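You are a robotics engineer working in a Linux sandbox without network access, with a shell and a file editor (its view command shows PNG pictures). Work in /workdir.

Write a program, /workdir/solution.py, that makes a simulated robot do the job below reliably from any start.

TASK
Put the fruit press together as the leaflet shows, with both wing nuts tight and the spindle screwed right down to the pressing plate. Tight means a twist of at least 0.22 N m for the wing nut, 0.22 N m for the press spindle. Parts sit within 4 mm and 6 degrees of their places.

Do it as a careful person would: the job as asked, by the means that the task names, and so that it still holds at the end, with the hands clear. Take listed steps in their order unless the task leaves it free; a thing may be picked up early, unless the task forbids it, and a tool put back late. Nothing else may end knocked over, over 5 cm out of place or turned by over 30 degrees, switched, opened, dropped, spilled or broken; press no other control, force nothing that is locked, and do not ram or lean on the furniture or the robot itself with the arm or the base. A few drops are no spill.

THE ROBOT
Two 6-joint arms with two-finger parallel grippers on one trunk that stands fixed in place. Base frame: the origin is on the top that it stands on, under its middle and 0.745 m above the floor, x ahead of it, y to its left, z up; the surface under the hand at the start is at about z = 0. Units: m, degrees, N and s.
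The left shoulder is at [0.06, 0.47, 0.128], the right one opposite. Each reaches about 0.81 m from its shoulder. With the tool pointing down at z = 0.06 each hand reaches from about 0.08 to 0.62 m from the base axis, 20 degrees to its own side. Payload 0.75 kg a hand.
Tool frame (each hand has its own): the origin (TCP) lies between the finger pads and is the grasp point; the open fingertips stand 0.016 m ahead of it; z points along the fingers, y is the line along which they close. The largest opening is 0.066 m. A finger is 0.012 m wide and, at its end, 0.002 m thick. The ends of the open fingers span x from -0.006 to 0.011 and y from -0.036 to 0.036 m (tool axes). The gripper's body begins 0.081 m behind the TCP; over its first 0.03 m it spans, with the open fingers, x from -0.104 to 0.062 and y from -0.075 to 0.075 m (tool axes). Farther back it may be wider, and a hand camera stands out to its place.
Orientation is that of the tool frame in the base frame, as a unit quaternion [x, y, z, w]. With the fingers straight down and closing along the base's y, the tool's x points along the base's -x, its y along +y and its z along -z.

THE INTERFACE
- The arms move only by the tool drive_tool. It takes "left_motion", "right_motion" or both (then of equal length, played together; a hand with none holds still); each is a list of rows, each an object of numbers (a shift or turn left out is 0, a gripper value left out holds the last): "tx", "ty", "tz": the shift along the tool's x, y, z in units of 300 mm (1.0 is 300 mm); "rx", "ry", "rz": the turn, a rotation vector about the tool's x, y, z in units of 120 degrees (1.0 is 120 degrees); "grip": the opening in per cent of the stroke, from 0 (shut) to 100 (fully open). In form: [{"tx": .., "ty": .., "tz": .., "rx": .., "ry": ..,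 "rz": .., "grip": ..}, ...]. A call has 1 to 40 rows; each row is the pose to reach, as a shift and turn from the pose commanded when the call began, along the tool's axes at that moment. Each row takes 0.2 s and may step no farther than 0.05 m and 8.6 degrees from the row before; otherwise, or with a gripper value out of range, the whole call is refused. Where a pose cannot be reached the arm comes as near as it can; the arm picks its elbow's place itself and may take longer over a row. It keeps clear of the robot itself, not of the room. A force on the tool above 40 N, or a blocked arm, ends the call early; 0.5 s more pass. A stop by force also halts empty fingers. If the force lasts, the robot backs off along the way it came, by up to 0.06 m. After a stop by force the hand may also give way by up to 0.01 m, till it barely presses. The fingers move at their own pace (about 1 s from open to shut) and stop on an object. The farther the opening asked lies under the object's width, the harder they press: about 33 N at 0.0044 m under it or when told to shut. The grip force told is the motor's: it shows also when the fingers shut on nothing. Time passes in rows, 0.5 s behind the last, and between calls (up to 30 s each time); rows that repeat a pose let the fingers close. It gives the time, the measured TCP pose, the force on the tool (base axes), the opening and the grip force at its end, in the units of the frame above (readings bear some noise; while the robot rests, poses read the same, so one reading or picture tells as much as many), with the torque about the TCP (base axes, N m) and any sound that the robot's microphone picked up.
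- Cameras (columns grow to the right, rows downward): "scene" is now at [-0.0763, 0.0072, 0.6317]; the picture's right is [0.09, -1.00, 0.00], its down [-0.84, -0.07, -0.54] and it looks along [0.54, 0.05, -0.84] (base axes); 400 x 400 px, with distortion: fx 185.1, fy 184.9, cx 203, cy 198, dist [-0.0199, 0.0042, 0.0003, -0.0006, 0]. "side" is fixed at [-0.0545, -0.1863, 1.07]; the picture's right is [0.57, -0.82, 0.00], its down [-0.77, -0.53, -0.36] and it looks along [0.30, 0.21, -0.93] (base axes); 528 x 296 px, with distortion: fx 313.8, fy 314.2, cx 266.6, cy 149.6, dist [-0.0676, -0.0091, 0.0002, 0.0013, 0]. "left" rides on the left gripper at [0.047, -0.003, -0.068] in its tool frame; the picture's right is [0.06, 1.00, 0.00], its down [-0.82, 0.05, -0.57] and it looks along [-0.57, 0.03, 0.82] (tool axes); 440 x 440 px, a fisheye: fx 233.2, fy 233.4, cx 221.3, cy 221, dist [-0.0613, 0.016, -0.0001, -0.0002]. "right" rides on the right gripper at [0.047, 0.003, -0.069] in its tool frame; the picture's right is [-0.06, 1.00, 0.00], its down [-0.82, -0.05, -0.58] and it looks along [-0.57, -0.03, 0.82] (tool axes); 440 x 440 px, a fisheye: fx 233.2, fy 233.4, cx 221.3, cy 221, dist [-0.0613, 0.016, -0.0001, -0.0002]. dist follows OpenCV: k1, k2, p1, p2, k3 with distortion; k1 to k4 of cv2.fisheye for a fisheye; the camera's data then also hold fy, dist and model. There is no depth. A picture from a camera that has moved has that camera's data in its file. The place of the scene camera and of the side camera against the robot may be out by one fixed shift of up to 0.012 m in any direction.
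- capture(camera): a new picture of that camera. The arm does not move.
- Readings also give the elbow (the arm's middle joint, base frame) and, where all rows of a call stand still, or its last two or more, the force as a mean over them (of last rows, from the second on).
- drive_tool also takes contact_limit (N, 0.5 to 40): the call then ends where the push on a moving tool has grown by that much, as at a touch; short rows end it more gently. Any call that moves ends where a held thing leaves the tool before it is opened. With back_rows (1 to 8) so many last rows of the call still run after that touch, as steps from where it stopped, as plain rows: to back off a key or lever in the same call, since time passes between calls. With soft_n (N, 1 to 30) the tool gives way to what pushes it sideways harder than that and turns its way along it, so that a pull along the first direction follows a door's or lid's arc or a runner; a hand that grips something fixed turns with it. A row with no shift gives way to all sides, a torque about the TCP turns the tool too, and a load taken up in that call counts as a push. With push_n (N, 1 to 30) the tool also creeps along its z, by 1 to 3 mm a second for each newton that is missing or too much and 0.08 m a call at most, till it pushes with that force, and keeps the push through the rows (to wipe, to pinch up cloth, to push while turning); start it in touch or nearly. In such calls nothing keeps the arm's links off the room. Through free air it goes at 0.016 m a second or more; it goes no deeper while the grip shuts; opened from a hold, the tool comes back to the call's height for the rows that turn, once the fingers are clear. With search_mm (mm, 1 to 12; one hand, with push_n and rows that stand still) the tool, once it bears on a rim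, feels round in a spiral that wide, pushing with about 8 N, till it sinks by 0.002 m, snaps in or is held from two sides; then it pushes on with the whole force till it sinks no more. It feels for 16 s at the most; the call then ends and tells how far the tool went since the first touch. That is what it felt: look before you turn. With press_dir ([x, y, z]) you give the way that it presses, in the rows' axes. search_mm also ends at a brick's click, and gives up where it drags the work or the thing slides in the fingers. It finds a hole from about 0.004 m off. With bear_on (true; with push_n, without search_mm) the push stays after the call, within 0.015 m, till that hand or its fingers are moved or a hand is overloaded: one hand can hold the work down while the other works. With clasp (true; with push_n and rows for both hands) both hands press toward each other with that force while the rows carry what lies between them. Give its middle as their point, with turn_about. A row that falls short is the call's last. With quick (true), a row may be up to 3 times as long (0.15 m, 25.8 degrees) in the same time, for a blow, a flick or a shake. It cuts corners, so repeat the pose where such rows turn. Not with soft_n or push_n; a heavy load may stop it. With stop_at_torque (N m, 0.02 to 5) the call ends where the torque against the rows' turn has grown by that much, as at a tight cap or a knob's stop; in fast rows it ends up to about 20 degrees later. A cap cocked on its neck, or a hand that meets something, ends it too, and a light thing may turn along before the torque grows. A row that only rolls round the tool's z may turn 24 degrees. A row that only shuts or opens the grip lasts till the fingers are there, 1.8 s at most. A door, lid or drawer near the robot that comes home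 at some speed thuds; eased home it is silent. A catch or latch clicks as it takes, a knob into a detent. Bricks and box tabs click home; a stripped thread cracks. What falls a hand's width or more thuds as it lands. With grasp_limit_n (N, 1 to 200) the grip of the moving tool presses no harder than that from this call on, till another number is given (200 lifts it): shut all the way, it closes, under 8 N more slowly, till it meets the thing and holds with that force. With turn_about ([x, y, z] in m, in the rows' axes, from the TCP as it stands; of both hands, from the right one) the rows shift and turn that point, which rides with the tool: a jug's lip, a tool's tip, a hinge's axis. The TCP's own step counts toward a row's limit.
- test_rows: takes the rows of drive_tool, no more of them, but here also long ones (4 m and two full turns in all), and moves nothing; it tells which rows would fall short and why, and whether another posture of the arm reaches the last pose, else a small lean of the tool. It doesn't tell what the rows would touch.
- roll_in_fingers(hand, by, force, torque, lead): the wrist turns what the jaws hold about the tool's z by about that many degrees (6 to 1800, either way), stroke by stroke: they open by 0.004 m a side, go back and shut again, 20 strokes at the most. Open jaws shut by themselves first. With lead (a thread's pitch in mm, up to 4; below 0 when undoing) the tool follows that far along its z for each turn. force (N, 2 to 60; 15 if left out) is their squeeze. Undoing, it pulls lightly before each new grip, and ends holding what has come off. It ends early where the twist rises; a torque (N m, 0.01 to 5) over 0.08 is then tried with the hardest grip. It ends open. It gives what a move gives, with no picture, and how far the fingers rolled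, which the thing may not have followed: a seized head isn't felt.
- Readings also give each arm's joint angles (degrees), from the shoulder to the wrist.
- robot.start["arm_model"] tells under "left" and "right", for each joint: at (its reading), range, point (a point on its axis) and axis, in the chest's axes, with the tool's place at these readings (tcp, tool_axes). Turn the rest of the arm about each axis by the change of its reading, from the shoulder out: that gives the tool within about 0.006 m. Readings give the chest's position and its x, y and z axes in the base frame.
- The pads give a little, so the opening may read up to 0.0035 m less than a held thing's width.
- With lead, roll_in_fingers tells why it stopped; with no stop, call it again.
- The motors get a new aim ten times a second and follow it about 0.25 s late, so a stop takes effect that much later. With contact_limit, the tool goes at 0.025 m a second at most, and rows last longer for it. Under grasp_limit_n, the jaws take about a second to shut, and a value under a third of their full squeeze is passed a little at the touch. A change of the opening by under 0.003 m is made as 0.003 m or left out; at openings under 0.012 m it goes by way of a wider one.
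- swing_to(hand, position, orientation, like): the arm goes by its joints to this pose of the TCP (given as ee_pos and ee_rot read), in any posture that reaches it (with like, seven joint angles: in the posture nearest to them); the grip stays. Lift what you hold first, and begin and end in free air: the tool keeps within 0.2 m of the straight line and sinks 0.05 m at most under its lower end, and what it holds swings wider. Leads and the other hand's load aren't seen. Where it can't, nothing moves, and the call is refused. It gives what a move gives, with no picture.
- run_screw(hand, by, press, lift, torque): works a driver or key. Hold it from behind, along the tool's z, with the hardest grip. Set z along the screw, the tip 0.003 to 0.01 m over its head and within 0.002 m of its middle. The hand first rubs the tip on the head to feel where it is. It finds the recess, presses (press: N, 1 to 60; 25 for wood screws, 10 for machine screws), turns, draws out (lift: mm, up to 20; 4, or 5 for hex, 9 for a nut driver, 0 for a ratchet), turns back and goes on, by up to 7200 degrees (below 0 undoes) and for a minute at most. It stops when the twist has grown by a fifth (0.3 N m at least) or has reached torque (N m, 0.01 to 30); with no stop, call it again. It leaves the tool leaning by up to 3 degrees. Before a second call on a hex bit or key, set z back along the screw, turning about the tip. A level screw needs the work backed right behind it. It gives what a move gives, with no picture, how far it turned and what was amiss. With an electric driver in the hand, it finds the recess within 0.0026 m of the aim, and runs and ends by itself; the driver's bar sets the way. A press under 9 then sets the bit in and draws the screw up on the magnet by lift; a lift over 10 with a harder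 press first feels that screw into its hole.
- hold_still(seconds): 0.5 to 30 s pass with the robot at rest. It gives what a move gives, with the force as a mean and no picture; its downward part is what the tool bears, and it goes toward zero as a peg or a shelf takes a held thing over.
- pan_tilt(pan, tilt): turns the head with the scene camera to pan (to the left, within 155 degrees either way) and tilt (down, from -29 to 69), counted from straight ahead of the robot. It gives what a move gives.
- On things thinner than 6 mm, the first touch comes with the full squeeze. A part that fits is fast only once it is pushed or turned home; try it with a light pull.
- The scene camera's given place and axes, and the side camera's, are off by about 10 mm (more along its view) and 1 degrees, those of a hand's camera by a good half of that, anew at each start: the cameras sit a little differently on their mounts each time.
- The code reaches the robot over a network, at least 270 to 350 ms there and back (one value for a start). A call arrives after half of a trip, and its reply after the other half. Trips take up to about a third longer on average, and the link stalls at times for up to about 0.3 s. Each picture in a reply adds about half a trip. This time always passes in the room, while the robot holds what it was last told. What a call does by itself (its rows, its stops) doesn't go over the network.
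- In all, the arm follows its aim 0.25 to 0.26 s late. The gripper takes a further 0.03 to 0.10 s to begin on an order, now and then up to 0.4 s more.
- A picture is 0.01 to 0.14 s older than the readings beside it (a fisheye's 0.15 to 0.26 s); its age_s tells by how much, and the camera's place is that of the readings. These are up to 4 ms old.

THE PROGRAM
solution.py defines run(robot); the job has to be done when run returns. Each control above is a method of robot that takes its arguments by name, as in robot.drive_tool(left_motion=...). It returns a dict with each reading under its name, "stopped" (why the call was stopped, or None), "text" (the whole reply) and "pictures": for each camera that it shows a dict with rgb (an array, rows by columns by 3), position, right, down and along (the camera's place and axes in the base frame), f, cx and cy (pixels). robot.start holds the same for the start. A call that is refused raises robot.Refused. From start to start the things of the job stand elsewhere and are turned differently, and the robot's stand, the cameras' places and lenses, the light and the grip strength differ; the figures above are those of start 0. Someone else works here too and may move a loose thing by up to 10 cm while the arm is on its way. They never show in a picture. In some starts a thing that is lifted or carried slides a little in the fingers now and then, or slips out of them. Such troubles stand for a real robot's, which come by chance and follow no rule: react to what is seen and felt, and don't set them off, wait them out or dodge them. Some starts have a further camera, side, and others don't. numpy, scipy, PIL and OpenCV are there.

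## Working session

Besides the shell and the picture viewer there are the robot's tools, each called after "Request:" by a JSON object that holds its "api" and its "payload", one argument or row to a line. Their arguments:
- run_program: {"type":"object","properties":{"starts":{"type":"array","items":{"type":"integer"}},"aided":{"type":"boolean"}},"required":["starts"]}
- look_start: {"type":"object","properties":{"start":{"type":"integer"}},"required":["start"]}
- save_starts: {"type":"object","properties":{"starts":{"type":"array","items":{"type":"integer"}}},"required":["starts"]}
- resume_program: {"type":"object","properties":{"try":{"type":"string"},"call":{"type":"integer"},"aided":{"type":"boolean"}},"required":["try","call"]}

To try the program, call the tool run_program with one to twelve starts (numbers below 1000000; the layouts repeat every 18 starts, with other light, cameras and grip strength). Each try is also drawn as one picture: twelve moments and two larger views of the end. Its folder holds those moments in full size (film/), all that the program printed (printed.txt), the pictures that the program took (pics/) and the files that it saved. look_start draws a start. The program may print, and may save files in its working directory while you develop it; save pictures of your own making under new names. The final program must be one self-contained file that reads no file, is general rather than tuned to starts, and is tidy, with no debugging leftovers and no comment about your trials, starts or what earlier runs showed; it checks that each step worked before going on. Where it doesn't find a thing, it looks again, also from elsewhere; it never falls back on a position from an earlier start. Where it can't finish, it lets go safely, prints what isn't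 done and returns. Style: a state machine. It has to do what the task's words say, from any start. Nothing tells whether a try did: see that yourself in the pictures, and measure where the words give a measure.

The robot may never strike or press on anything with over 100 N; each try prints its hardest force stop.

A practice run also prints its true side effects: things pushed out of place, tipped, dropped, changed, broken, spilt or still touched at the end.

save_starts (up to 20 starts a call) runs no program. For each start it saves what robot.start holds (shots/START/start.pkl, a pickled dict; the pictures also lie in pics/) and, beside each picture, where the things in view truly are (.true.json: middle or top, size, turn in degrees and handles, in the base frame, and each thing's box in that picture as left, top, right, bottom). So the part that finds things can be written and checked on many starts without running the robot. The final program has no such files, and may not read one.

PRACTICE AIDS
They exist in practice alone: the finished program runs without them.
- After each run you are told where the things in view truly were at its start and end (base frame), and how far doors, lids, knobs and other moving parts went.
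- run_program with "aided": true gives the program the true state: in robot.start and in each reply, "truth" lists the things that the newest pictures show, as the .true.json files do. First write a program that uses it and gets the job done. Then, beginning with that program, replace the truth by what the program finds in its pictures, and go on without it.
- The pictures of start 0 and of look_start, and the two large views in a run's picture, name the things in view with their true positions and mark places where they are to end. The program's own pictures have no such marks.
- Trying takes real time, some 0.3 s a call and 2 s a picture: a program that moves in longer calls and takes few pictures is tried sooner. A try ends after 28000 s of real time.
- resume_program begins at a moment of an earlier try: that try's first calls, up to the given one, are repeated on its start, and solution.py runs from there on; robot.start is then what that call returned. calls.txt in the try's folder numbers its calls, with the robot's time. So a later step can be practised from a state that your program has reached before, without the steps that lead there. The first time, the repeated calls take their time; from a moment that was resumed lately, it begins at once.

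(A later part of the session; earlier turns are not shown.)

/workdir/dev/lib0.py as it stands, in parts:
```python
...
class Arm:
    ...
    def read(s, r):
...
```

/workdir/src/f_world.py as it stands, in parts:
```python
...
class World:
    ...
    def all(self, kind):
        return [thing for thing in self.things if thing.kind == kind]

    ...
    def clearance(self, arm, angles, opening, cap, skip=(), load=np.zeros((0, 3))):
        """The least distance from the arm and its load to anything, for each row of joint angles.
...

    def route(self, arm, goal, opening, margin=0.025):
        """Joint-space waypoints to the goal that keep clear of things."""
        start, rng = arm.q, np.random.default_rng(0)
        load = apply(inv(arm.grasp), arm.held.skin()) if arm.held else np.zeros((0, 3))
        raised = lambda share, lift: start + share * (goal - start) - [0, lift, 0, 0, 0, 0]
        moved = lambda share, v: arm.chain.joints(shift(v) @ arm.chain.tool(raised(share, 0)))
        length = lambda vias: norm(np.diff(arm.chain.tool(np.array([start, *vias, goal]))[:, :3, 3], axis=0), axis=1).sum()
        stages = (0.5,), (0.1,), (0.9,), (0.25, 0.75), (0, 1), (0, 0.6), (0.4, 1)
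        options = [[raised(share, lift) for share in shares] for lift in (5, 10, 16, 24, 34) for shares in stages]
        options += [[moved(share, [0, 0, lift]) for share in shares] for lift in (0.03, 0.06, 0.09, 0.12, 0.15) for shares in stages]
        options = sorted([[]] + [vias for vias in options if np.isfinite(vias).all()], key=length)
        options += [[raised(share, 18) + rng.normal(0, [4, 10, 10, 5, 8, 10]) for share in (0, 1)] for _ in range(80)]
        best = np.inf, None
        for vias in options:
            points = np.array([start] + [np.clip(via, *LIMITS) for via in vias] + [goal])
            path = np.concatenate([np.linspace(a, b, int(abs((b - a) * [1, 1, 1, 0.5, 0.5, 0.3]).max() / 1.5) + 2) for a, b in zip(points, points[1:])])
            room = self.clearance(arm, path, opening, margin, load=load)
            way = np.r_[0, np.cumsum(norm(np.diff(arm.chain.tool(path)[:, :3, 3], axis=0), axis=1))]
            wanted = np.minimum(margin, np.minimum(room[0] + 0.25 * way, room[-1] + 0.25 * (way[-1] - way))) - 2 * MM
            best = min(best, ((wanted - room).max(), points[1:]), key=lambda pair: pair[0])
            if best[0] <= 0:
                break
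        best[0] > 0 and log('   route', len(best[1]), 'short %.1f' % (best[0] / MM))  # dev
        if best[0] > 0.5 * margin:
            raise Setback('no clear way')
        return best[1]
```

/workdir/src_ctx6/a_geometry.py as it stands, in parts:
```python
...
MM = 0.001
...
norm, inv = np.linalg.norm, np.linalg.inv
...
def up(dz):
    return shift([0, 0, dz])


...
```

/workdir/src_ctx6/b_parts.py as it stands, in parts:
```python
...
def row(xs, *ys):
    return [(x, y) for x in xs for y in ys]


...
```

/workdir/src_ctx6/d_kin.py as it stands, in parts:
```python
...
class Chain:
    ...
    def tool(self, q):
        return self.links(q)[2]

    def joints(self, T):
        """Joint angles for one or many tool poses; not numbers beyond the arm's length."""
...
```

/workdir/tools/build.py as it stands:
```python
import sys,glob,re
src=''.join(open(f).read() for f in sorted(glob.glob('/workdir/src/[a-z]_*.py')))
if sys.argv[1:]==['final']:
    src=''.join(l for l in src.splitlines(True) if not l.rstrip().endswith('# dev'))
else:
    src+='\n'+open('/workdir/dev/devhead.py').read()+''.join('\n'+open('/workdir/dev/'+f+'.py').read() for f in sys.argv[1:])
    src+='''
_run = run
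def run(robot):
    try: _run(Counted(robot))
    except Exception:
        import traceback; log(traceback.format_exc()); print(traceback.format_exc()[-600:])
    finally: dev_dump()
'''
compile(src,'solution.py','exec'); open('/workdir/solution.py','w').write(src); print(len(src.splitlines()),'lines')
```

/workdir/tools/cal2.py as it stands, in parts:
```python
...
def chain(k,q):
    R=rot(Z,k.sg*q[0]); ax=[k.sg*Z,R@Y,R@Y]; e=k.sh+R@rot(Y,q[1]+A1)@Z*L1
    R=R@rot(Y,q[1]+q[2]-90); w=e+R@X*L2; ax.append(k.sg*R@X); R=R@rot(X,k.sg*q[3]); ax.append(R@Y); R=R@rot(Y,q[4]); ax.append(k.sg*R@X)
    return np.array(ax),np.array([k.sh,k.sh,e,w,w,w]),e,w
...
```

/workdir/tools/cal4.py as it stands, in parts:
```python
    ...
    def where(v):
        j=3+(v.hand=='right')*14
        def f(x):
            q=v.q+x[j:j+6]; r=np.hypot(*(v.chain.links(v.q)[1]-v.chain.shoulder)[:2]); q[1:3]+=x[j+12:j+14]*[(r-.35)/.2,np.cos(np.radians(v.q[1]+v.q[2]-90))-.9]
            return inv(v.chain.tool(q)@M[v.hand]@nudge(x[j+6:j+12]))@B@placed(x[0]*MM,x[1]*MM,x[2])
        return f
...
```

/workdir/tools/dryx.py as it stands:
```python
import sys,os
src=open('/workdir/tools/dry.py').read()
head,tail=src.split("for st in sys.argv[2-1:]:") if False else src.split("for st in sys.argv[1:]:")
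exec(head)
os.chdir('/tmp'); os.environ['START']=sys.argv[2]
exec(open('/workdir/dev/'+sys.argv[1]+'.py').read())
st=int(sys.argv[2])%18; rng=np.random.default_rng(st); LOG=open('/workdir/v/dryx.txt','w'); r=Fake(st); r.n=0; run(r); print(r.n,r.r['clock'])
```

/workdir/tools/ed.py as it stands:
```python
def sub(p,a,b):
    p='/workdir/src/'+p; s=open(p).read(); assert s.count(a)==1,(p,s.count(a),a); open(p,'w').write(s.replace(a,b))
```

```bash
cd /workdir; python - <<'E'
s=open('src/f_world.py').read()
a=s.index("        moved = lambda share, v"); b=s.index("        best = np.inf, None")
s=s[:a]+'''        lifted = lambda q, dz: arm.chain.joints(up(dz) @ arm.chain.tool(q))
        firsts = [[]] + [[lifted(start, dz)] for dz in (0.03, 0.06, 0.1, 0.14, 0.19)] + [[raised(0.2, lift)] for lift in (6, 14, 24)]
        lasts = [[]] + [[lifted(goal, dz)] for dz in (0.03, 0.07, 0.12)] + [[raised(*via)] for via in row((0.55, 0.9), 5, 10, 16, 24, 34)]
        options = [first + last for first in firsts for last in lasts if np.isfinite(first + last).all()]
        options.sort(key=lambda vias: self.sweep(arm, [start, *vias, goal], 6)[1][-1])
        options += [[raised(share, 18) + rng.normal(0, [4, 10, 10, 5, 8, 10]) for share in (0, 1)] for _ in range(80)]
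'''+s[b:]
s=s.replace('''            path = np.concatenate([np.linspace(a, b, int(abs((b - a) * [1, 1, 1, 0.5, 0.5, 0.3]).max() / 1.5) + 2) for a, b in zip(points, points[1:])])
            room = self.clearance(arm, path, opening, margin, load=load)
            way = np.r_[0, np.cumsum(norm(np.diff(arm.chain.tool(path)[:, :3, 3], axis=0), axis=1))]
''','''            path, way = self.sweep(arm, points, 1.5)
            room = self.clearance(arm, path, opening, margin, load=load)
''')
s=s.replace('''    def route(self, arm''','''    @staticmethod
    def sweep(arm, points, step):
        """Rows of joint angles through the waypoints, and how far the tool has gone at each."""
        path = np.concatenate([np.linspace(a, b, int(abs((b - a) * [1, 1, 1, 0.5, 0.5, 0.3]).max() / step) + 2) for a, b in zip(points, points[1:])])
        return path, np.r_[0, np.cumsum(norm(np.diff(arm.chain.tool(path)[:, :3, 3], axis=0), axis=1))]

    def route(self, arm''')
open('src/f_world.py','w').write(s)
E
python tools/dryx.py x4 1;  python tools/dry.py 0 4 15; grep -c "SETBACK\|short" v/dry{0,4,15}.txt
```

```text
stave left 3 start [283. 425. 135.] end [344.  28. 219.] peak 335 len 765 [  30.   45.  -73.   23.   10. -145.] room [14. 25.]
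stave left 3 start [278. 385. 135.] end [339.  46. 219.] peak 325 len 579 [  24.   36.  -61.   14.    2. -121.] room [14. 16.]
stave left 3 start [274. 346. 135.] end [326.  59. 219.] peak 412 len 640 [ 20.  30. -54.   4.   2. -94.] room [14. 16.]
stave left 3 start [270. 305. 135.] end [306.  64. 219.] peak 308 len 588 [ 54.  35. -57. -62.  16. 170.] room [14. 23.]
stave left 3 start [266. 266. 135.] end [290.  59. 219.] peak 402 len 560 [ 15.  28. -55.  -4.  18. -41.] room [14. 16.]
stave left 3 start [262. 226. 135.] end [277.  46. 219.] peak 304 len 327 [ 11.  32. -64.  -3.  30. -16.] room [14. 16.]
stave right 3 start [ 208. -350.  135.] end [272.  28. 219.] peak 358 len 742 [ 41.  60. -88.  -8.  13.  67.] room [14. 16.]
stave right 3 start [ 192. -313.  135.] end [277.  10. 219.] peak 360 len 674 [ 25.  61. -90.  -2.  24.  23.] room [14. 16.]
stave right 3 start [ 175. -277.  135.] end [290.  -3. 219.] peak 369 len 628 [  11.   67. -103.    1.   42.  -18.] room [14. 16.]
stave right 3 start [ 160. -241.  135.] end [311.  -8. 219.] peak 412 len 612 [ 18.  53. -81. -42.  27. 137.] room [14. 23.]
stave right 3 start [ 145. -209.  134.] end [326.  -6. 218.] peak 431 len 633 [ -12.   50.  -87.   -0.   32. -111.] room [14. 16.]
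stave right 3 start [ 129. -171.  134.] end [337.   8. 219.] peak 260 len 338 [ -20.   36.  -68.    5.   12. -150.] room [14. 16.]
hoop left 3 start [491. 250.  53.] end [352.  73. 158.] peak 276 len 486 [ 31.  -7.  -9. -12.  10.  84.] room [25. 15.]
plate left 2 start [468. 416. 146.] end [308.  28. 255.] peak 326 len 513 [ 60.   3. -25. -13.  -2.  68.] room [25. 15.]
beam right 2 start [ 288. -277.   51.] end [308.  27. 208.] peak 240 len 452 [ 36.  26. -69. -23.  18.  67.] room [25. 14.]
nut right 3 start [ 440. -183.   49.] end [308. 124. 214.] peak 243 len 443 [  17.   22.  -42.   69.   15. -218.] room [25. 15.]
nut left 3 start [486.   4.  51.] end [134. 140.  35.] peak 221 len 624 [ 21. -49.  86.  26. -28. -79.] room [25. 16.]
nut right 3 start [131. 134.  49.] end [321. -83. 214.] peak 261 len 427 [-53. -22.  38.  78.  26.  41.] room [25. 15.]
spindle right 3 start [ 543. -306.   48.] end [301.  30. 235.] peak 265 len 516 [ 73.   3. -27. -87.  21.  13.] room [25. 14.]
540 709.8000000000244
0 calls 541 clock 708 cpu 17
4 calls 541 clock 735 cpu 16
15 calls 540 clock 718 cpu 17
v/dry0.txt:0
v/dry4.txt:0
v/dry15.txt:0
```

```bash
cd /workdir; python - <<'E'
import sys; sys.path.insert(0,'tools')
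from ed import sub
sub('f_world.py',"""            wanted = np.minimum(margin, np.minimum(room[0] + 0.25 * way, room[-1] + 0.25 * (way[-1] - way))) - 2 * MM
""","""            leaving = np.where(room[0] < 0.012, way, np.maximum(way - 0.07, 0))
            wanted = np.minimum(margin, np.minimum(room[0] + 0.25 * leaving, room[-1] + 0.25 * (way[-1] - way))) - 2 * MM
""")
E
python tools/dryx.py x4 1
```

```text
stave left 3 start [283. 425. 135.] end [344.  28. 219.] peak 237 len 520 [  30.   45.  -73.   23.   10. -145.] room [14. 25.]
stave left 3 start [278. 385. 135.] end [339.  46. 219.] peak 235 len 455 [  24.   36.  -61.   14.    2. -121.] room [14. 16.]
stave left 3 start [274. 346. 135.] end [326.  59. 219.] peak 293 len 477 [ 20.  30. -54.   4.   2. -94.] room [14. 16.]
stave left 3 start [270. 305. 135.] end [306.  64. 219.] peak 326 len 432 [ 54.  35. -57. -62.  16. 170.] room [14. 23.]
stave left 3 start [266. 266. 135.] end [290.  59. 219.] peak 336 len 415 [ 15.  28. -55.  -4.  18. -41.] room [14. 16.]
stave left 3 start [262. 226. 135.] end [277.  46. 219.] peak 304 len 327 [ 11.  32. -64.  -3.  30. -16.] room [14. 16.]
stave right 2 start [ 208. -350.  135.] end [272.  28. 219.] peak 312 len 504 [ 41.  60. -88.  -8.  13.  67.] room [14. 16.]
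stave right 3 start [ 192. -313.  135.] end [277.  10. 219.] peak 285 len 479 [ 25.  61. -90.  -2.  24.  23.] room [14. 16.]
stave right 3 start [ 175. -277.  135.] end [290.  -3. 219.] peak 300 len 441 [  11.   67. -103.    1.   42.  -18.] room [14. 16.]
stave right 3 start [ 160. -241.  135.] end [311.  -8. 219.] peak 303 len 399 [ 18.  53. -81. -42.  27. 137.] room [14. 23.]
stave right 3 start [ 145. -209.  134.] end [326.  -6. 218.] peak 282 len 401 [ -12.   50.  -87.   -0.   32. -111.] room [14. 16.]
stave right 3 start [ 129. -171.  134.] end [337.   8. 219.] peak 260 len 338 [ -20.   36.  -68.    5.   12. -150.] room [14. 16.]
hoop left 3 start [491. 250.  53.] end [352.  73. 158.] peak 276 len 486 [ 31.  -7.  -9. -12.  10.  84.] room [25. 15.]
plate left 2 start [468. 416. 146.] end [308.  28. 255.] peak 326 len 513 [ 60.   3. -25. -13.  -2.  68.] room [25. 15.]
beam right 2 start [ 288. -277.   51.] end [308.  27. 208.] peak 240 len 452 [ 36.  26. -69. -23.  18.  67.] room [25. 14.]
nut right 3 start [ 440. -183.   49.] end [308. 124. 214.] peak 243 len 443 [  17.   22.  -42.   69.   15. -218.] room [25. 15.]
nut left 3 start [486.   4.  51.] end [134. 140.  35.] peak 221 len 624 [ 21. -49.  86.  26. -28. -79.] room [25. 16.]
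nut right 3 start [131. 134.  49.] end [321. -83. 214.] peak 261 len 427 [-53. -22.  38.  78.  26.  41.] room [25. 15.]
spindle right 3 start [ 543. -306.   48.] end [301.  30. 235.] peak 265 len 516 [ 73.   3. -27. -87.  21.  13.] room [25. 14.]
540 698.6000000000219
```

```bash
cd /workdir; python tools/build.py x3
```

```text
1831 lines
```

Request:
{"api": "run_program", "payload": {
  "starts": [7,10,11,12,13,14,16,17,33,19,20,21],
  "aided": true
}}

```text
start 7: the program ran to its end; ended at 1433 s after 794 calls; force stops 0; side effects: none; picture: runs/016_start7/film.png
truly, at the start (base frame, m): press stave middle [0.317, 0.421, 0.06], turned -89.0 degrees; press stave middle [0.317, 0.381, 0.06], turned -89.0 degrees; press stave middle [0.318, 0.341, 0.06], turned -89.0 degrees; press stave middle [0.318, 0.301, 0.06], turned -89.0 degrees; press stave middle [0.319, 0.261, 0.06], turned -89.0 degrees; press stave middle [0.32, 0.221, 0.06], turned -89.0 degrees; press stave middle [0.195, -0.135, 0.06], turned -85.0 degrees; press stave middle [0.199, -0.174, 0.06], turned -85.0 degrees; press stave middle [0.202, -0.214, 0.06], turned -85.0 degrees; press stave middle [0.205, -0.254, 0.06], turned -85.0 degrees; press stave middle [0.209, -0.294, 0.06], turned -85.0 degrees; press stave middle [0.212, -0.334, 0.06], turned -85.0 degrees; press hoop middle [0.469, 0.265, 0.007], turned 93.0 degrees; pressing plate middle [0.5, 0.442, 0.056], turned -139.0 degrees; press beam middle [0.334, -0.212, 0.006], turned -90.0 degrees; wing nut middle [0.427, -0.107, 0.009], turned 32.0 degrees
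truly, at the end (base frame, m): press stave middle [0.38, 0.05, 0.074], turned 90.0 degrees; press stave middle [0.373, 0.08, 0.074], turned 120.0 degrees; press stave middle [0.35, 0.102, 0.074], turned -30.0 degrees; press stave middle [0.32, 0.11, 0.074], turned 0.0 degrees; press stave middle [0.29, 0.102, 0.074], turned -150.0 degrees; press stave middle [0.268, 0.08, 0.074], turned 60.0 degrees; press stave middle [0.32, -0.011, 0.074], turned 0.0 degrees; press stave middle [0.372, 0.019, 0.074], turned 60.0 degrees; press stave middle [0.35, -0.003, 0.074], turned 30.0 degrees; press stave middle [0.289, -0.002, 0.074], turned -30.0 degrees; press stave middle [0.267, 0.02, 0.074], turned -60.0 degrees; press stave middle [0.26, 0.05, 0.074], turned -90.0 degrees; press hoop middle [0.319, 0.049, 0.117], turned 114.0 degrees; pressing plate middle [0.32, 0.049, 0.082], turned -138.0 degrees; press beam middle [0.271, -0.38, 0.022], turned 109.0 degrees; wing nut middle [0.427, -0.107, 0.009], turned 32.0 degrees
Stopped: cannot find the beam. Not done: beam, first wing nut, second wing nut, spindle.

start 10: the program ran to its end; ended at 1932 s after 1021 calls; force stops 0; side effects: none; picture: runs/016_start10/film.png
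truly, at the start (base frame, m): press stave middle [0.205, 0.334, 0.06], turned -73.0 degrees; press stave middle [0.216, 0.296, 0.06], turned -73.0 degrees; press stave middle [0.228, 0.257, 0.06], turned -73.0 degrees; press stave middle [0.239, 0.219, 0.06], turned -73.0 degrees; press stave middle [0.251, 0.181, 0.06], turned -73.0 degrees; press stave middle [0.262, 0.142, 0.06], turned -73.0 degrees; press stave middle [0.29, -0.234, 0.06], turned -109.0 degrees; press stave middle [0.277, -0.272, 0.06], turned -109.0 degrees; press stave middle [0.264, -0.31, 0.06], turned -109.0 degrees; press stave middle [0.252, -0.348, 0.06], turned -109.0 degrees; press stave middle [0.239, -0.386, 0.06], turned -109.0 degrees; press stave middle [0.226, -0.424, 0.06], turned -109.0 degrees; press hoop middle [0.414, 0.195, 0.007], turned -88.0 degrees; pressing plate middle [0.491, -0.09, 0.056], turned -77.0 degrees; press beam middle [0.373, -0.311, 0.006], turned -86.0 degrees; wing nut middle [0.52, -0.208, 0.009], turned 3.0 degrees
truly, at the end (base frame, m): press stave middle [0.372, -0.02, 0.074], turned -60.0 degrees; press stave middle [0.38, -0.05, 0.074], turned -90.0 degrees; press stave middle [0.32, 0.011, 0.074], turned 0.0 degrees; press stave middle [0.29, 0.002, 0.074], turned 30.0 degrees; press stave middle [0.268, -0.019, 0.074], turned -119.0 degrees; press stave middle [0.372, -0.08, 0.074], turned -120.0 degrees; press stave middle [0.35, -0.102, 0.074], turned 30.0 degrees; press stave middle [0.32, -0.111, 0.074], turned 0.0 degrees; press stave middle [0.29, -0.102, 0.074], turned -30.0 degrees; press stave middle [0.268, -0.081, 0.074], turned -60.0 degrees; press stave middle [0.259, -0.05, 0.074], turned 90.0 degrees; press hoop middle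 [0.321, -0.049, 0.117], turned 114.0 degrees; pressing plate middle [0.32, -0.049, 0.082], turned -77.0 degrees; press beam middle [0.32, -0.049, 0.156], turned -90.0 degrees; wing nut middle [0.32, -0.155, 0.173], turned 46.0 degrees; wing nut middle [0.32, 0.055, 0.173], turned -166.0 degrees
Stopped: no way to take the spindle. Not done: spindle.

start 11: the program ran to its end; ended at 2050 s after 1117 calls; force stops 0; side effects: none; picture: runs/016_start11/film.png
truly, at the start (base frame, m): press stave middle [0.198, 0.32, 0.06], turned -100.0 degrees; press stave middle [0.191, 0.28, 0.06], turned -100.0 degrees; press stave middle [0.184, 0.241, 0.06], turned -100.0 degrees; press stave middle [0.176, 0.202, 0.06], turned -100.0 degrees; press stave middle [0.169, 0.162, 0.06], turned -100.0 degrees; press stave middle [0.162, 0.123, 0.06], turned -100.0 degrees; press stave middle [0.191, -0.22, 0.06], turned -63.0 degrees; press stave middle [0.209, -0.256, 0.06], turned -63.0 degrees; press stave middle [0.227, -0.292, 0.06], turned -63.0 degrees; press stave middle [0.245, -0.327, 0.06], turned -63.0 degrees; press stave middle [0.264, -0.363, 0.06], turned -63.0 degrees; press stave middle [0.282, -0.399, 0.06], turned -63.0 degrees; press hoop middle [0.437, 0.202, 0.007], turned 146.0 degrees; pressing plate middle [0.486, 0.371, 0.056], turned 177.0 degrees; press beam middle [0.36, -0.325, 0.006], turned -90.0 degrees; wing nut middle [0.458, -0.225, 0.009], turned -105.0 degrees
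truly, at the end (base frame, m): press stave middle [0.372, -0.018, 0.074], turned 121.0 degrees; press stave middle [0.349, 0.004, 0.074], turned 150.0 degrees; press stave middle [0.289, 0.003, 0.074], turned -149.0 degrees; press stave middle [0.267, -0.019, 0.074], turned 61.0 degrees; press stave middle [0.319, 0.011, 0.074], turned -179.0 degrees; press stave middle [0.381, -0.048, 0.074], turned -89.0 degrees; press stave middle [0.372, -0.079, 0.074], turned -119.0 degrees; press stave middle [0.35, -0.101, 0.074], turned 31.0 degrees; press stave middle [0.32, -0.11, 0.074], turned 1.0 degrees; press stave middle [0.29, -0.102, 0.074], turned -30.0 degrees; press stave middle [0.268, -0.08, 0.074], turned -59.0 degrees; press stave middle [0.26, -0.05, 0.074], turned -89.0 degrees; press hoop middle [0.32, -0.05, 0.117], turned -58.0 degrees; pressing plate middle [0.32, -0.049, 0.082], turned -152.0 degrees; press beam middle [0.321, -0.048, 0.156], turned -89.0 degrees; wing nut middle [0.321, -0.154, 0.174], turned -158.0 degrees

start 12: the program ran to its end; ended at 1935 s after 969 calls; force stops 0; side effects: none; picture: runs/016_start12/film.png
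truly, at the start (base frame, m): press stave middle [0.215, 0.354, 0.06], turned -76.0 degrees; press stave middle [0.225, 0.315, 0.06], turned -76.0 degrees; press stave middle [0.235, 0.277, 0.06], turned -76.0 degrees; press stave middle [0.245, 0.238, 0.06], turned -76.0 degrees; press stave middle [0.255, 0.199, 0.06], turned -76.0 degrees; press stave middle [0.265, 0.16, 0.06], turned -76.0 degrees; press stave middle [0.224, -0.254, 0.06], turned -94.0 degrees; press stave middle [0.222, -0.294, 0.06], turned -94.0 degrees; press stave middle [0.219, -0.334, 0.06], turned -94.0 degrees; press stave middle [0.216, -0.374, 0.06], turned -94.0 degrees; press stave middle [0.214, -0.413, 0.06], turned -94.0 degrees; press stave middle [0.211, -0.453, 0.06], turned -94.0 degrees; press hoop middle [0.425, 0.168, 0.007], turned -100.0 degrees; pressing plate middle [0.536, 0.336, 0.056], turned -111.0 degrees; press beam middle [0.308, -0.356, 0.006], turned -98.0 degrees; wing nut middle [0.49, -0.21, 0.009], turned 15.0 degrees
truly, at the end (base frame, m): press stave middle [0.38, -0.05, 0.074], turned 90.0 degrees; press stave middle [0.372, -0.019, 0.074], turned 120.0 degrees; press stave middle [0.35, 0.003, 0.074], turned 150.0 degrees; press stave middle [0.32, 0.011, 0.074], turned 0.0 degrees; press stave middle [0.29, 0.003, 0.074], turned 30.0 degrees; press stave middle [0.267, -0.019, 0.074], turned -120.0 degrees; press stave middle [0.32, -0.11, 0.074], turned -180.0 degrees; press stave middle [0.35, -0.102, 0.074], turned 31.0 degrees; press stave middle [0.29, -0.102, 0.074], turned 151.0 degrees; press stave middle [0.267, -0.08, 0.074], turned 120.0 degrees; press stave middle [0.259, -0.05, 0.074], turned 90.0 degrees; press stave middle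 [0.372, -0.08, 0.074], turned 60.0 degrees; press hoop middle [0.319, -0.049, 0.117], turned 5.0 degrees; pressing plate middle [0.32, -0.05, 0.082], turned -79.0 degrees; press beam middle [0.32, -0.049, 0.156], turned 90.0 degrees; wing nut middle [0.32, -0.155, 0.174], turned 36.0 degrees

start 13: the program ran to its end; ended at 2239 s after 1169 calls; force stops 0; side effects: none; picture: runs/016_start13/film.png
truly, at the start (base frame, m): press stave middle [0.247, 0.436, 0.06], turned -98.0 degrees; press stave middle [0.242, 0.397, 0.06], turned -98.0 degrees; press stave middle [0.237, 0.357, 0.06], turned -98.0 degrees; press stave middle [0.232, 0.317, 0.06], turned -98.0 degrees; press stave middle [0.226, 0.278, 0.06], turned -98.0 degrees; press stave middle [0.221, 0.238, 0.06], turned -98.0 degrees; press stave middle [0.218, -0.153, 0.06], turned -109.0 degrees; press stave middle [0.205, -0.191, 0.06], turned -109.0 degrees; press stave middle [0.192, -0.229, 0.06], turned -109.0 degrees; press stave middle [0.179, -0.267, 0.06], turned -109.0 degrees; press stave middle [0.166, -0.304, 0.06], turned -109.0 degrees; press stave middle [0.153, -0.342, 0.06], turned -109.0 degrees; press hoop middle [0.4, 0.269, 0.007], turned 175.0 degrees; pressing plate middle [0.427, 0.448, 0.056], turned -95.0 degrees; press beam middle [0.514, 0.007, 0.006], turned 79.0 degrees; wing nut middle [0.375, -0.163, 0.009], turned -161.0 degrees
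truly, at the end (base frame, m): press stave middle [0.381, 0.05, 0.074], turned 90.0 degrees; press stave middle [0.373, 0.08, 0.074], turned 120.0 degrees; press stave middle [0.351, 0.102, 0.074], turned 150.0 degrees; press stave middle [0.321, 0.11, 0.074], turned 0.0 degrees; press stave middle [0.29, 0.102, 0.074], turned -150.0 degrees; press stave middle [0.268, 0.08, 0.074], turned -120.0 degrees; press stave middle [0.32, -0.011, 0.074], turned 180.0 degrees; press stave middle [0.29, -0.002, 0.074], turned -30.0 degrees; press stave middle [0.268, 0.02, 0.074], turned -60.0 degrees; press stave middle [0.26, 0.05, 0.074], turned -90.0 degrees; press stave middle [0.35, -0.003, 0.074], turned -150.0 degrees; press stave middle [0.373, 0.019, 0.074], turned -120.0 degrees; press hoop middle [0.32, 0.05, 0.117], turned -115.0 degrees; pressing plate middle [0.321, 0.049, 0.082], turned -95.0 degrees; press beam middle [0.321, 0.051, 0.156], turned 90.0 degrees; wing nut middle [0.32, -0.055, 0.173], turned -153.0 degrees
Stopped: cannot find the spindle. Not done: spindle.

start 14: the program ran to its end; ended at 1215 s after 809 calls; force stops 0; side effects: none; picture: runs/016_start14/film.png
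truly, at the start (base frame, m): press stave middle [0.268, 0.432, 0.06], turned -113.0 degrees; press stave middle [0.253, 0.395, 0.06], turned -113.0 degrees; press stave middle [0.237, 0.358, 0.06], turned -113.0 degrees; press stave middle [0.222, 0.322, 0.06], turned -113.0 degrees; press stave middle [0.207, 0.285, 0.06], turned -113.0 degrees; press stave middle [0.191, 0.248, 0.06], turned -113.0 degrees; press stave middle [0.233, -0.123, 0.06], turned -96.0 degrees; press stave middle [0.229, -0.163, 0.06], turned -96.0 degrees; press stave middle [0.224, -0.203, 0.06], turned -96.0 degrees; press stave middle [0.22, -0.243, 0.06], turned -96.0 degrees; press stave middle [0.216, -0.282, 0.06], turned -96.0 degrees; press stave middle [0.212, -0.322, 0.06], turned -96.0 degrees; press hoop middle [0.428, 0.279, 0.007], turned -92.0 degrees; pressing plate middle [0.515, 0.441, 0.056], turned 17.0 degrees; press beam middle [0.32, -0.241, 0.006], turned -95.0 degrees; wing nut middle [0.45, -0.05, 0.009], turned 138.0 degrees
truly, at the end (base frame, m): press stave middle [0.38, 0.05, 0.074], turned 89.0 degrees; press stave middle [0.373, 0.08, 0.074], turned 120.0 degrees; press stave middle [0.35, 0.102, 0.074], turned 150.0 degrees; press stave middle [0.32, 0.111, 0.074], turned 0.0 degrees; press stave middle [0.29, 0.102, 0.074], turned -150.0 degrees; press stave middle [0.268, 0.08, 0.074], turned -120.0 degrees; press stave middle [0.372, 0.02, 0.074], turned -120.0 degrees; press stave middle [0.35, -0.003, 0.074], turned -150.0 degrees; press stave middle [0.32, -0.011, 0.074], turned 180.0 degrees; press stave middle [0.29, -0.003, 0.074], turned -30.0 degrees; press stave middle [0.268, 0.019, 0.074], turned -60.0 degrees; press stave middle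 [0.259, 0.05, 0.074], turned -89.0 degrees; press hoop middle [0.381, 0.298, 0.007], turned -100.0 degrees; pressing plate middle [0.515, 0.441, 0.056], turned 17.0 degrees; press beam middle [0.32, -0.241, 0.006], turned -95.0 degrees; wing nut middle [0.45, -0.05, 0.009], turned 138.0 degrees
Stopped: the left arm was stopped. Not done: hoop, pressing plate, beam, first wing nut, second wing nut, spindle.

start 16: the program ran to its end; ended at 1720 s after 869 calls; force stops 0; side effects: none; picture: runs/016_start16/film.png
truly, at the start (base frame, m): press stave middle [0.227, 0.419, 0.06], turned -85.0 degrees; press stave middle [0.23, 0.379, 0.06], turned -85.0 degrees; press stave middle [0.234, 0.339, 0.06], turned -85.0 degrees; press stave middle [0.237, 0.299, 0.06], turned -85.0 degrees; press stave middle [0.24, 0.259, 0.06], turned -85.0 degrees; press stave middle [0.243, 0.22, 0.06], turned -85.0 degrees; press stave middle [0.086, -0.125, 0.06], turned -74.0 degrees; press stave middle [0.097, -0.164, 0.06], turned -74.0 degrees; press stave middle [0.108, -0.202, 0.06], turned -74.0 degrees; press stave middle [0.119, -0.24, 0.06], turned -74.0 degrees; press stave middle [0.13, -0.279, 0.06], turned -74.0 degrees; press stave middle [0.14, -0.317, 0.06], turned -74.0 degrees; press hoop middle [0.378, 0.287, 0.007], turned -90.0 degrees; pressing plate middle [0.038, 0.115, 0.056], turned -3.0 degrees; press beam middle [0.437, 0.041, 0.006], turned -103.0 degrees; wing nut middle [0.321, -0.141, 0.009], turned -70.0 degrees
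truly, at the end (base frame, m): press stave middle [0.331, 0.05, 0.074], turned 90.0 degrees; press stave middle [0.323, 0.08, 0.074], turned 120.0 degrees; press stave middle [0.301, 0.102, 0.074], turned 150.0 degrees; press stave middle [0.271, 0.11, 0.074], turned 0.0 degrees; press stave middle [0.24, 0.102, 0.074], turned -150.0 degrees; press stave middle [0.218, 0.081, 0.074], turned 59.0 degrees; press stave middle [0.322, 0.02, 0.074], turned -120.0 degrees; press stave middle [0.3, -0.002, 0.074], turned -150.0 degrees; press stave middle [0.27, -0.01, 0.074], turned 0.0 degrees; press stave middle [0.218, 0.02, 0.074], turned -60.0 degrees; press stave middle [0.24, -0.002, 0.074], turned 150.0 degrees; press stave middle [0.21, 0.051, 0.074], turned 90.0 degrees; press hoop middle [0.27, 0.048, 0.117], turned -67.0 degrees; pressing plate middle [0.27, 0.05, 0.082], turned -3.0 degrees; press beam middle [0.271, 0.049, 0.156], turned -90.0 degrees; wing nut middle [0.271, 0.155, 0.174], turned 122.0 degrees

start 17: the program ran to its end; ended at 1620 s after 735 calls; force stops 0; side effects: none; picture: runs/016_start17/film.png
truly, at the start (base frame, m): press stave middle [0.169, 0.349, 0.06], turned -83.0 degrees; press stave middle [0.174, 0.309, 0.06], turned -83.0 degrees; press stave middle [0.179, 0.269, 0.06], turned -83.0 degrees; press stave middle [0.184, 0.23, 0.06], turned -83.0 degrees; press stave middle [0.19, 0.19, 0.06], turned -83.0 degrees; press stave middle [0.195, 0.15, 0.06], turned -83.0 degrees; press stave middle [0.18, -0.27, 0.06], turned -68.0 degrees; press stave middle [0.195, -0.307, 0.06], turned -68.0 degrees; press stave middle [0.21, -0.344, 0.06], turned -68.0 degrees; press stave middle [0.225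, -0.381, 0.06], turned -68.0 degrees; press stave middle [0.241, -0.418, 0.06], turned -68.0 degrees; press stave middle [0.256, -0.455, 0.06], turned -68.0 degrees; press hoop middle [0.39, 0.179, 0.007], turned -20.0 degrees; pressing plate middle [0.342, 0.359, 0.056], turned 54.0 degrees; press beam middle [0.356, -0.376, 0.006], turned -98.0 degrees; wing nut middle [0.538, -0.172, 0.009], turned 14.0 degrees
truly, at the end (base frame, m): press stave middle [0.169, 0.349, 0.06], turned -83.0 degrees; press stave middle [0.174, 0.309, 0.06], turned -83.0 degrees; press stave middle [0.179, 0.269, 0.06], turned -83.0 degrees; press stave middle [0.184, 0.23, 0.06], turned -83.0 degrees; press stave middle [0.19, 0.19, 0.06], turned -83.0 degrees; press stave middle [0.195, 0.15, 0.06], turned -83.0 degrees; press stave middle [0.18, -0.27, 0.06], turned -68.0 degrees; press stave middle [0.195, -0.307, 0.06], turned -68.0 degrees; press stave middle [0.21, -0.344, 0.06], turned -68.0 degrees; press stave middle [0.225, -0.381, 0.06], turned -68.0 degrees; press stave middle [0.241, -0.418, 0.06], turned -68.0 degrees; press stave middle [0.256, -0.455, 0.06], turned -68.0 degrees; press hoop middle [0.39, 0.179, 0.007], turned -20.0 degrees; pressing plate middle [0.32, -0.05, 0.082], turned 24.0 degrees; press beam middle [0.32, -0.049, 0.156], turned -90.0 degrees; wing nut middle [0.32, 0.055, 0.174], turned -161.0 degrees

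start 33: the program ran to its end; ended at 189 s after 94 calls; force stops 0; side effects: none; picture: runs/016_start33/film.png
truly, at the start (base frame, m): press stave middle [0.281, 0.401, 0.06], turned -86.0 degrees; press stave middle [0.284, 0.361, 0.06], turned -86.0 degrees; press stave middle [0.287, 0.321, 0.06], turned -86.0 degrees; press stave middle [0.29, 0.281, 0.06], turned -86.0 degrees; press stave middle [0.293, 0.242, 0.06], turned -86.0 degrees; press stave middle [0.296, 0.202, 0.06], turned -86.0 degrees; press stave middle [0.244, -0.169, 0.06], turned -86.0 degrees; press stave middle [0.246, -0.209, 0.06], turned -86.0 degrees; press stave middle [0.249, -0.249, 0.06], turned -86.0 degrees; press stave middle [0.252, -0.288, 0.06], turned -86.0 degrees; press stave middle [0.254, -0.328, 0.06], turned -86.0 degrees; press stave middle [0.257, -0.368, 0.06], turned -86.0 degrees; press hoop middle [0.422, 0.231, 0.007], turned -96.0 degrees; pressing plate middle [0.518, 0.399, 0.056], turned 89.0 degrees; press beam middle [0.333, -0.312, 0.006], turned 90.0 degrees; wing nut middle [0.506, -0.112, 0.012], turned -99.0 degrees
truly, at the end (base frame, m): press stave middle [0.281, 0.401, 0.06], turned -86.0 degrees; press stave middle [0.284, 0.361, 0.06], turned -86.0 degrees; press stave middle [0.287, 0.321, 0.06], turned -86.0 degrees; press stave middle [0.29, 0.281, 0.06], turned -86.0 degrees; press stave middle [0.293, 0.242, 0.06], turned -86.0 degrees; press stave middle [0.296, 0.202, 0.06], turned -86.0 degrees; press stave middle [0.244, -0.169, 0.06], turned -86.0 degrees; press stave middle [0.246, -0.209, 0.06], turned -86.0 degrees; press stave middle [0.249, -0.249, 0.06], turned -86.0 degrees; press stave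 middle [0.252, -0.288, 0.06], turned -86.0 degrees; press stave middle [0.254, -0.328, 0.06], turned -86.0 degrees; press stave middle [0.257, -0.368, 0.06], turned -86.0 degrees; press hoop middle [0.422, 0.231, 0.007], turned -96.0 degrees; pressing plate middle [0.319, -0.001, 0.082], turned 89.0 degrees; press beam middle [0.39, -0.358, 0.006], turned 92.0 degrees; wing nut middle [0.506, -0.112, 0.012], turned -99.0 degrees
Stopped: no way to take the beam. Not done: beam, first wing nut, second wing nut, spindle.

start 19: the program ran to its end; ended at 807 s after 430 calls; force stops 0; side effects: none; picture: runs/016_start19/film.png
truly, at the start (base frame, m): press stave middle [0.298, 0.454, 0.06], turned -97.0 degrees; press stave middle [0.293, 0.415, 0.06], turned -97.0 degrees; press stave middle [0.288, 0.375, 0.06], turned -97.0 degrees; press stave middle [0.282, 0.335, 0.06], turned -97.0 degrees; press stave middle [0.277, 0.296, 0.06], turned -97.0 degrees; press stave middle [0.272, 0.256, 0.06], turned -97.0 degrees; press stave middle [0.142, -0.149, 0.06], turned -68.0 degrees; press stave middle [0.157, -0.187, 0.06], turned -68.0 degrees; press stave middle [0.172, -0.224, 0.06], turned -68.0 degrees; press stave middle [0.187, -0.261, 0.06], turned -68.0 degrees; press stave middle [0.202, -0.298, 0.06], turned -68.0 degrees; press stave middle [0.217, -0.335, 0.06], turned -68.0 degrees; press hoop middle [0.438, 0.276, 0.007], turned -101.0 degrees; pressing plate middle [0.481, 0.441, 0.056], turned -12.0 degrees; press beam middle [0.3, -0.256, 0.006], turned -82.0 degrees; wing nut middle [0.411, -0.155, 0.009], turned 154.0 degrees
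truly, at the end (base frame, m): press stave middle [0.38, 0.053, 0.074], turned 90.0 degrees; press stave middle [0.273, 0.175, 0.006], turned 115.0 degrees; press stave middle [0.352, 0.101, 0.074], turned -30.0 degrees; press stave middle [0.32, 0.109, 0.074], turned 0.0 degrees; press stave middle [0.257, 0.086, 0.049], turned 117.0 degrees; press stave middle [0.224, 0.154, 0.015], turned 144.0 degrees; press stave middle [0.123, -0.011, 0.006], turned 9.0 degrees; press stave middle [0.167, -0.024, 0.006], turned 16.0 degrees; press stave middle [0.32, -0.011, 0.074], turned -180.0 degrees; press stave middle [0.252, -0.27, 0.006], turned -180.0 degrees; press stave middle [0.271, -0.062, 0.028], turned -25.0 degrees; press stave middle [0.259, 0.05, 0.074], turned -90.0 degrees; press hoop middle [0.372, 0.081, 0.079], turned -55.0 degrees; pressing plate middle [0.511, 0.368, 0.056], turned -13.0 degrees; press beam middle [0.354, -0.052, 0.041], turned -88.0 degrees; wing nut middle [0.328, -0.225, 0.009], turned 29.0 degrees

start 20: the program ran to its end; ended at 809 s after 438 calls; force stops 0; side effects: none; picture: runs/016_start20/film.png
truly, at the start (base frame, m): press stave middle [0.09, 0.277, 0.06], turned -82.0 degrees; press stave middle [0.096, 0.237, 0.06], turned -82.0 degrees; press stave middle [0.102, 0.198, 0.06], turned -82.0 degrees; press stave middle [0.107, 0.158, 0.06], turned -82.0 degrees; press stave middle [0.113, 0.118, 0.06], turned -82.0 degrees; press stave middle [0.119, 0.079, 0.06], turned -82.0 degrees; press stave middle [0.228, -0.278, 0.06], turned -97.0 degrees; press stave middle [0.223, -0.318, 0.06], turned -97.0 degrees; press stave middle [0.218, -0.358, 0.06], turned -97.0 degrees; press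 stave middle [0.213, -0.397, 0.06], turned -97.0 degrees; press stave middle [0.208, -0.437, 0.06], turned -97.0 degrees; press stave middle [0.202, -0.477, 0.06], turned -97.0 degrees; press hoop middle [0.304, 0.112, 0.007], turned -90.0 degrees; pressing plate middle [0.316, 0.301, 0.056], turned -94.0 degrees; press beam middle [0.294, -0.379, 0.006], turned -91.0 degrees; wing nut middle [0.437, -0.222, 0.009], turned 27.0 degrees
truly, at the end (base frame, m): press stave middle [0.148, -0.086, 0.023], turned 77.0 degrees; press stave middle [0.168, -0.062, 0.006], turned -47.0 degrees; press stave middle [0.27, -0.04, 0.074], turned 179.0 degrees; press stave middle [0.3, -0.047, 0.074], turned -30.0 degrees; press stave middle [0.331, -0.1, 0.074], turned -90.0 degrees; press stave middle [0.115, -0.033, 0.006], turned 107.0 degrees; press stave middle [0.135, -0.329, 0.006], turned -17.0 degrees; press stave middle [0.26, -0.097, 0.052], turned 144.0 degrees; press stave middle [0.282, -0.068, 0.05], turned 1.0 degrees; press stave middle [0.208, -0.099, 0.074], turned 90.0 degrees; press stave middle [0.27, -0.161, 0.074], turned 180.0 degrees; press stave middle [0.248, -0.24, 0.012], turned 54.0 degrees; press hoop middle [0.302, 0.17, 0.007], turned -96.0 degrees; pressing plate middle [0.487, 0.215, 0.033], turned -75.0 degrees; press beam middle [0.169, -0.187, 0.035], turned 49.0 degrees; wing nut middle [0.499, -0.218, 0.009], turned -88.0 degrees

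start 21: the program ran to its end; ended at 775 s after 413 calls; force stops 0; side effects: none; picture: runs/016_start21/film.png
truly, at the start (base frame, m): press stave middle [0.283, 0.412, 0.06], turned -111.0 degrees; press stave middle [0.268, 0.375, 0.06], turned -111.0 degrees; press stave middle [0.254, 0.337, 0.06], turned -111.0 degrees; press stave middle [0.239, 0.3, 0.06], turned -111.0 degrees; press stave middle [0.225, 0.263, 0.06], turned -111.0 degrees; press stave middle [0.21, 0.225, 0.06], turned -111.0 degrees; press stave middle [0.212, -0.143, 0.06], turned -106.0 degrees; press stave middle [0.201, -0.182, 0.06], turned -106.0 degrees; press stave middle [0.19, -0.22, 0.06], turned -106.0 degrees; press stave middle [0.179, -0.259, 0.06], turned -106.0 degrees; press stave middle [0.168, -0.297, 0.06], turned -106.0 degrees; press stave middle [0.157, -0.335, 0.06], turned -106.0 degrees; press hoop middle [0.437, 0.285, 0.007], turned -82.0 degrees; pressing plate middle [0.51, 0.445, 0.056], turned 104.0 degrees; press beam middle [0.325, -0.351, 0.006], turned 89.0 degrees; wing nut middle [0.547, 0.045, 0.009], turned 54.0 degrees
truly, at the end (base frame, m): press stave middle [0.382, 0.05, 0.074], turned 90.0 degrees; press stave middle [0.325, 0.415, 0.012], turned -99.0 degrees; press stave middle [0.35, 0.102, 0.074], turned -30.0 degrees; press stave middle [0.32, 0.11, 0.074], turned 1.0 degrees; press stave middle [0.218, 0.11, 0.012], turned 131.0 degrees; press stave middle [0.28, 0.086, 0.092], turned -119.0 degrees; press stave middle [0.32, -0.011, 0.074], turned 0.0 degrees; press stave middle [0.239, -0.074, 0.012], turned 155.0 degrees; press stave middle [0.227, -0.172, 0.024], turned -13.0 degrees; press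 stave middle [0.26, 0.05, 0.074], turned -90.0 degrees; press stave middle [0.296, -0.115, 0.006], turned -5.0 degrees; press stave middle [0.263, -0.114, 0.006], turned -174.0 degrees; press hoop middle [0.429, 0.247, 0.007], turned -70.0 degrees; pressing plate middle [0.476, 0.238, 0.07], turned 110.0 degrees; press beam middle [0.37, -0.046, 0.04], turned 97.0 degrees; wing nut middle [0.484, -0.066, 0.009], turned 44.0 degrees
```

```bash
cd /workdir
for s in 7 10 11 12 13 14 16 17 33; do echo "== $s"; grep "SETBACK\|LOST\|TIGHT\|FINISH\|TEXT\|second look" runs/016_start$s/log.txt | grep -v "torque grew" | cut -c1-130 | uniq -c | head -24; done
```

```text
== 7
      1 SETBACK hoop pick the hoop is not where it was
      1 SETBACK beam place the base is not where it was
      3 SETBACK beam find cannot find the base
      1 TEXT 671 stopped in row 4 (right hand): the held thing left the tool; the commanded pose is now the measured one
      1 SETBACK beam find the right arm was stopped
      1 LOST beam [ 356.35 -378.34  199.99]
      1 SETBACK beam find cannot find the beam
      1 SETBACK beam find cannot find the base
      1 SETBACK beam find cannot find the beam
      1 FINISH ['beam', 'first wing nut', 'second wing nut', 'spindle'] setbacks 9 clock 1433.1
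== 10
      3 SETBACK stave 1 find cannot find the spindle
      1 SETBACK stave 8 place the stave does not go in
      1 SETBACK beam place the base is not where it was
      1 SETBACK beam find cannot find the base
      1 TEXT 853 stopped in row 1 (left hand): the held thing left the tool; the commanded pose is now the measured one
      1 SETBACK first wing nut wind the left arm was stopped
      1 TIGHT first wing nut [311.37  56.6  162.68]
      1 TIGHT second wing nut [ 311.47 -153.88  161.84]
      1 SETBACK spindle pick out of reach
      7 SETBACK spindle pick no way to take the spindle
      1 FINISH ['spindle'] setbacks 15 clock 1932.1
== 11
      1 SETBACK hoop place the hoop has turned in the fingers
      1 TIGHT first wing nut [316.32  59.2  163.9 ]
      1 TIGHT second wing nut [ 320.19 -150.33  162.41]
      1 TIGHT spindle [319.84 -44.85 140.25]
      1 FINISH [] setbacks 1 clock 2050.1
== 12
      1 TIGHT first wing nut [ 319.4  -158.43  162.4 ]
      1 TIGHT second wing nut [322.08  53.96 162.23]
      1 TIGHT spindle [321.19 -51.64 140.38]
      1 FINISH [] setbacks 0 clock 1935.0
== 13
      1 SETBACK hoop pick the hoop is not where it was
      1 SETBACK hoop place the hoop has turned in the fingers
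      1 TIGHT first wing nut [323.56 155.75 163.23]
      1 TIGHT second wing nut [323.05 -53.78 162.7 ]
      1 SETBACK spindle pick missed the spindle
      1 SETBACK spindle place the spindle has not stayed
      6 SETBACK spindle find cannot find the spindle
      1 FINISH ['spindle'] setbacks 10 clock 2239.1
== 14
      2 SETBACK hoop place the hoop has turned in the fingers
      4 SETBACK hoop place the hoop does not go in
      1 SETBACK hoop place the hoop has turned in the fingers
      1 TEXT 800 stopped in row 4 (left hand): the held thing left the tool; the commanded pose is now the measured one
      1 SETBACK hoop pick the left arm was stopped
      1 LOST hoop [435.09 268.47  42.44]
      1 FINISH ['hoop', 'pressing plate', 'beam', 'first wing nut', 'second wing nut', 'spindle'] setbacks 8 clock 1214.4
== 16
      1 TIGHT first wing nut [262.98 156.79 162.22]
      1 TIGHT second wing nut [261.96 -53.24 162.19]
      3 SETBACK spindle pick missed the spindle
      1 TIGHT spindle [263.53  49.97 139.87]
      1 FINISH [] setbacks 3 clock 1720.1
== 17
      1 TEXT 117 stopped in row 4 (right hand): the held thing left the tool; the commanded pose is now the measured one
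      1 SETBACK beam pick the right arm was stopped
      1 LOST beam [ 360.98 -379.15   41.15]
      1 SETBACK first wing nut place the nut does not go in
      1 SETBACK first wing nut place the nut has turned in the fingers
      1 SETBACK first wing nut place the nut does not go in
      1 TIGHT first wing nut [321.41  52.45 162.67]
      7 SETBACK second wing nut pick missed the nut
      1 TIGHT second wing nut [ 323.07 -158.45  162.82]
      1 TIGHT spindle [321.51 -53.68 140.09]
      1 FINISH [] setbacks 11 clock 1619.9
== 33
      1 SETBACK beam pick missed the beam
      7 SETBACK beam pick no way to take the beam
      1 FINISH ['beam', 'first wing nut', 'second wing nut', 'spindle'] setbacks 8 clock 188.8
```

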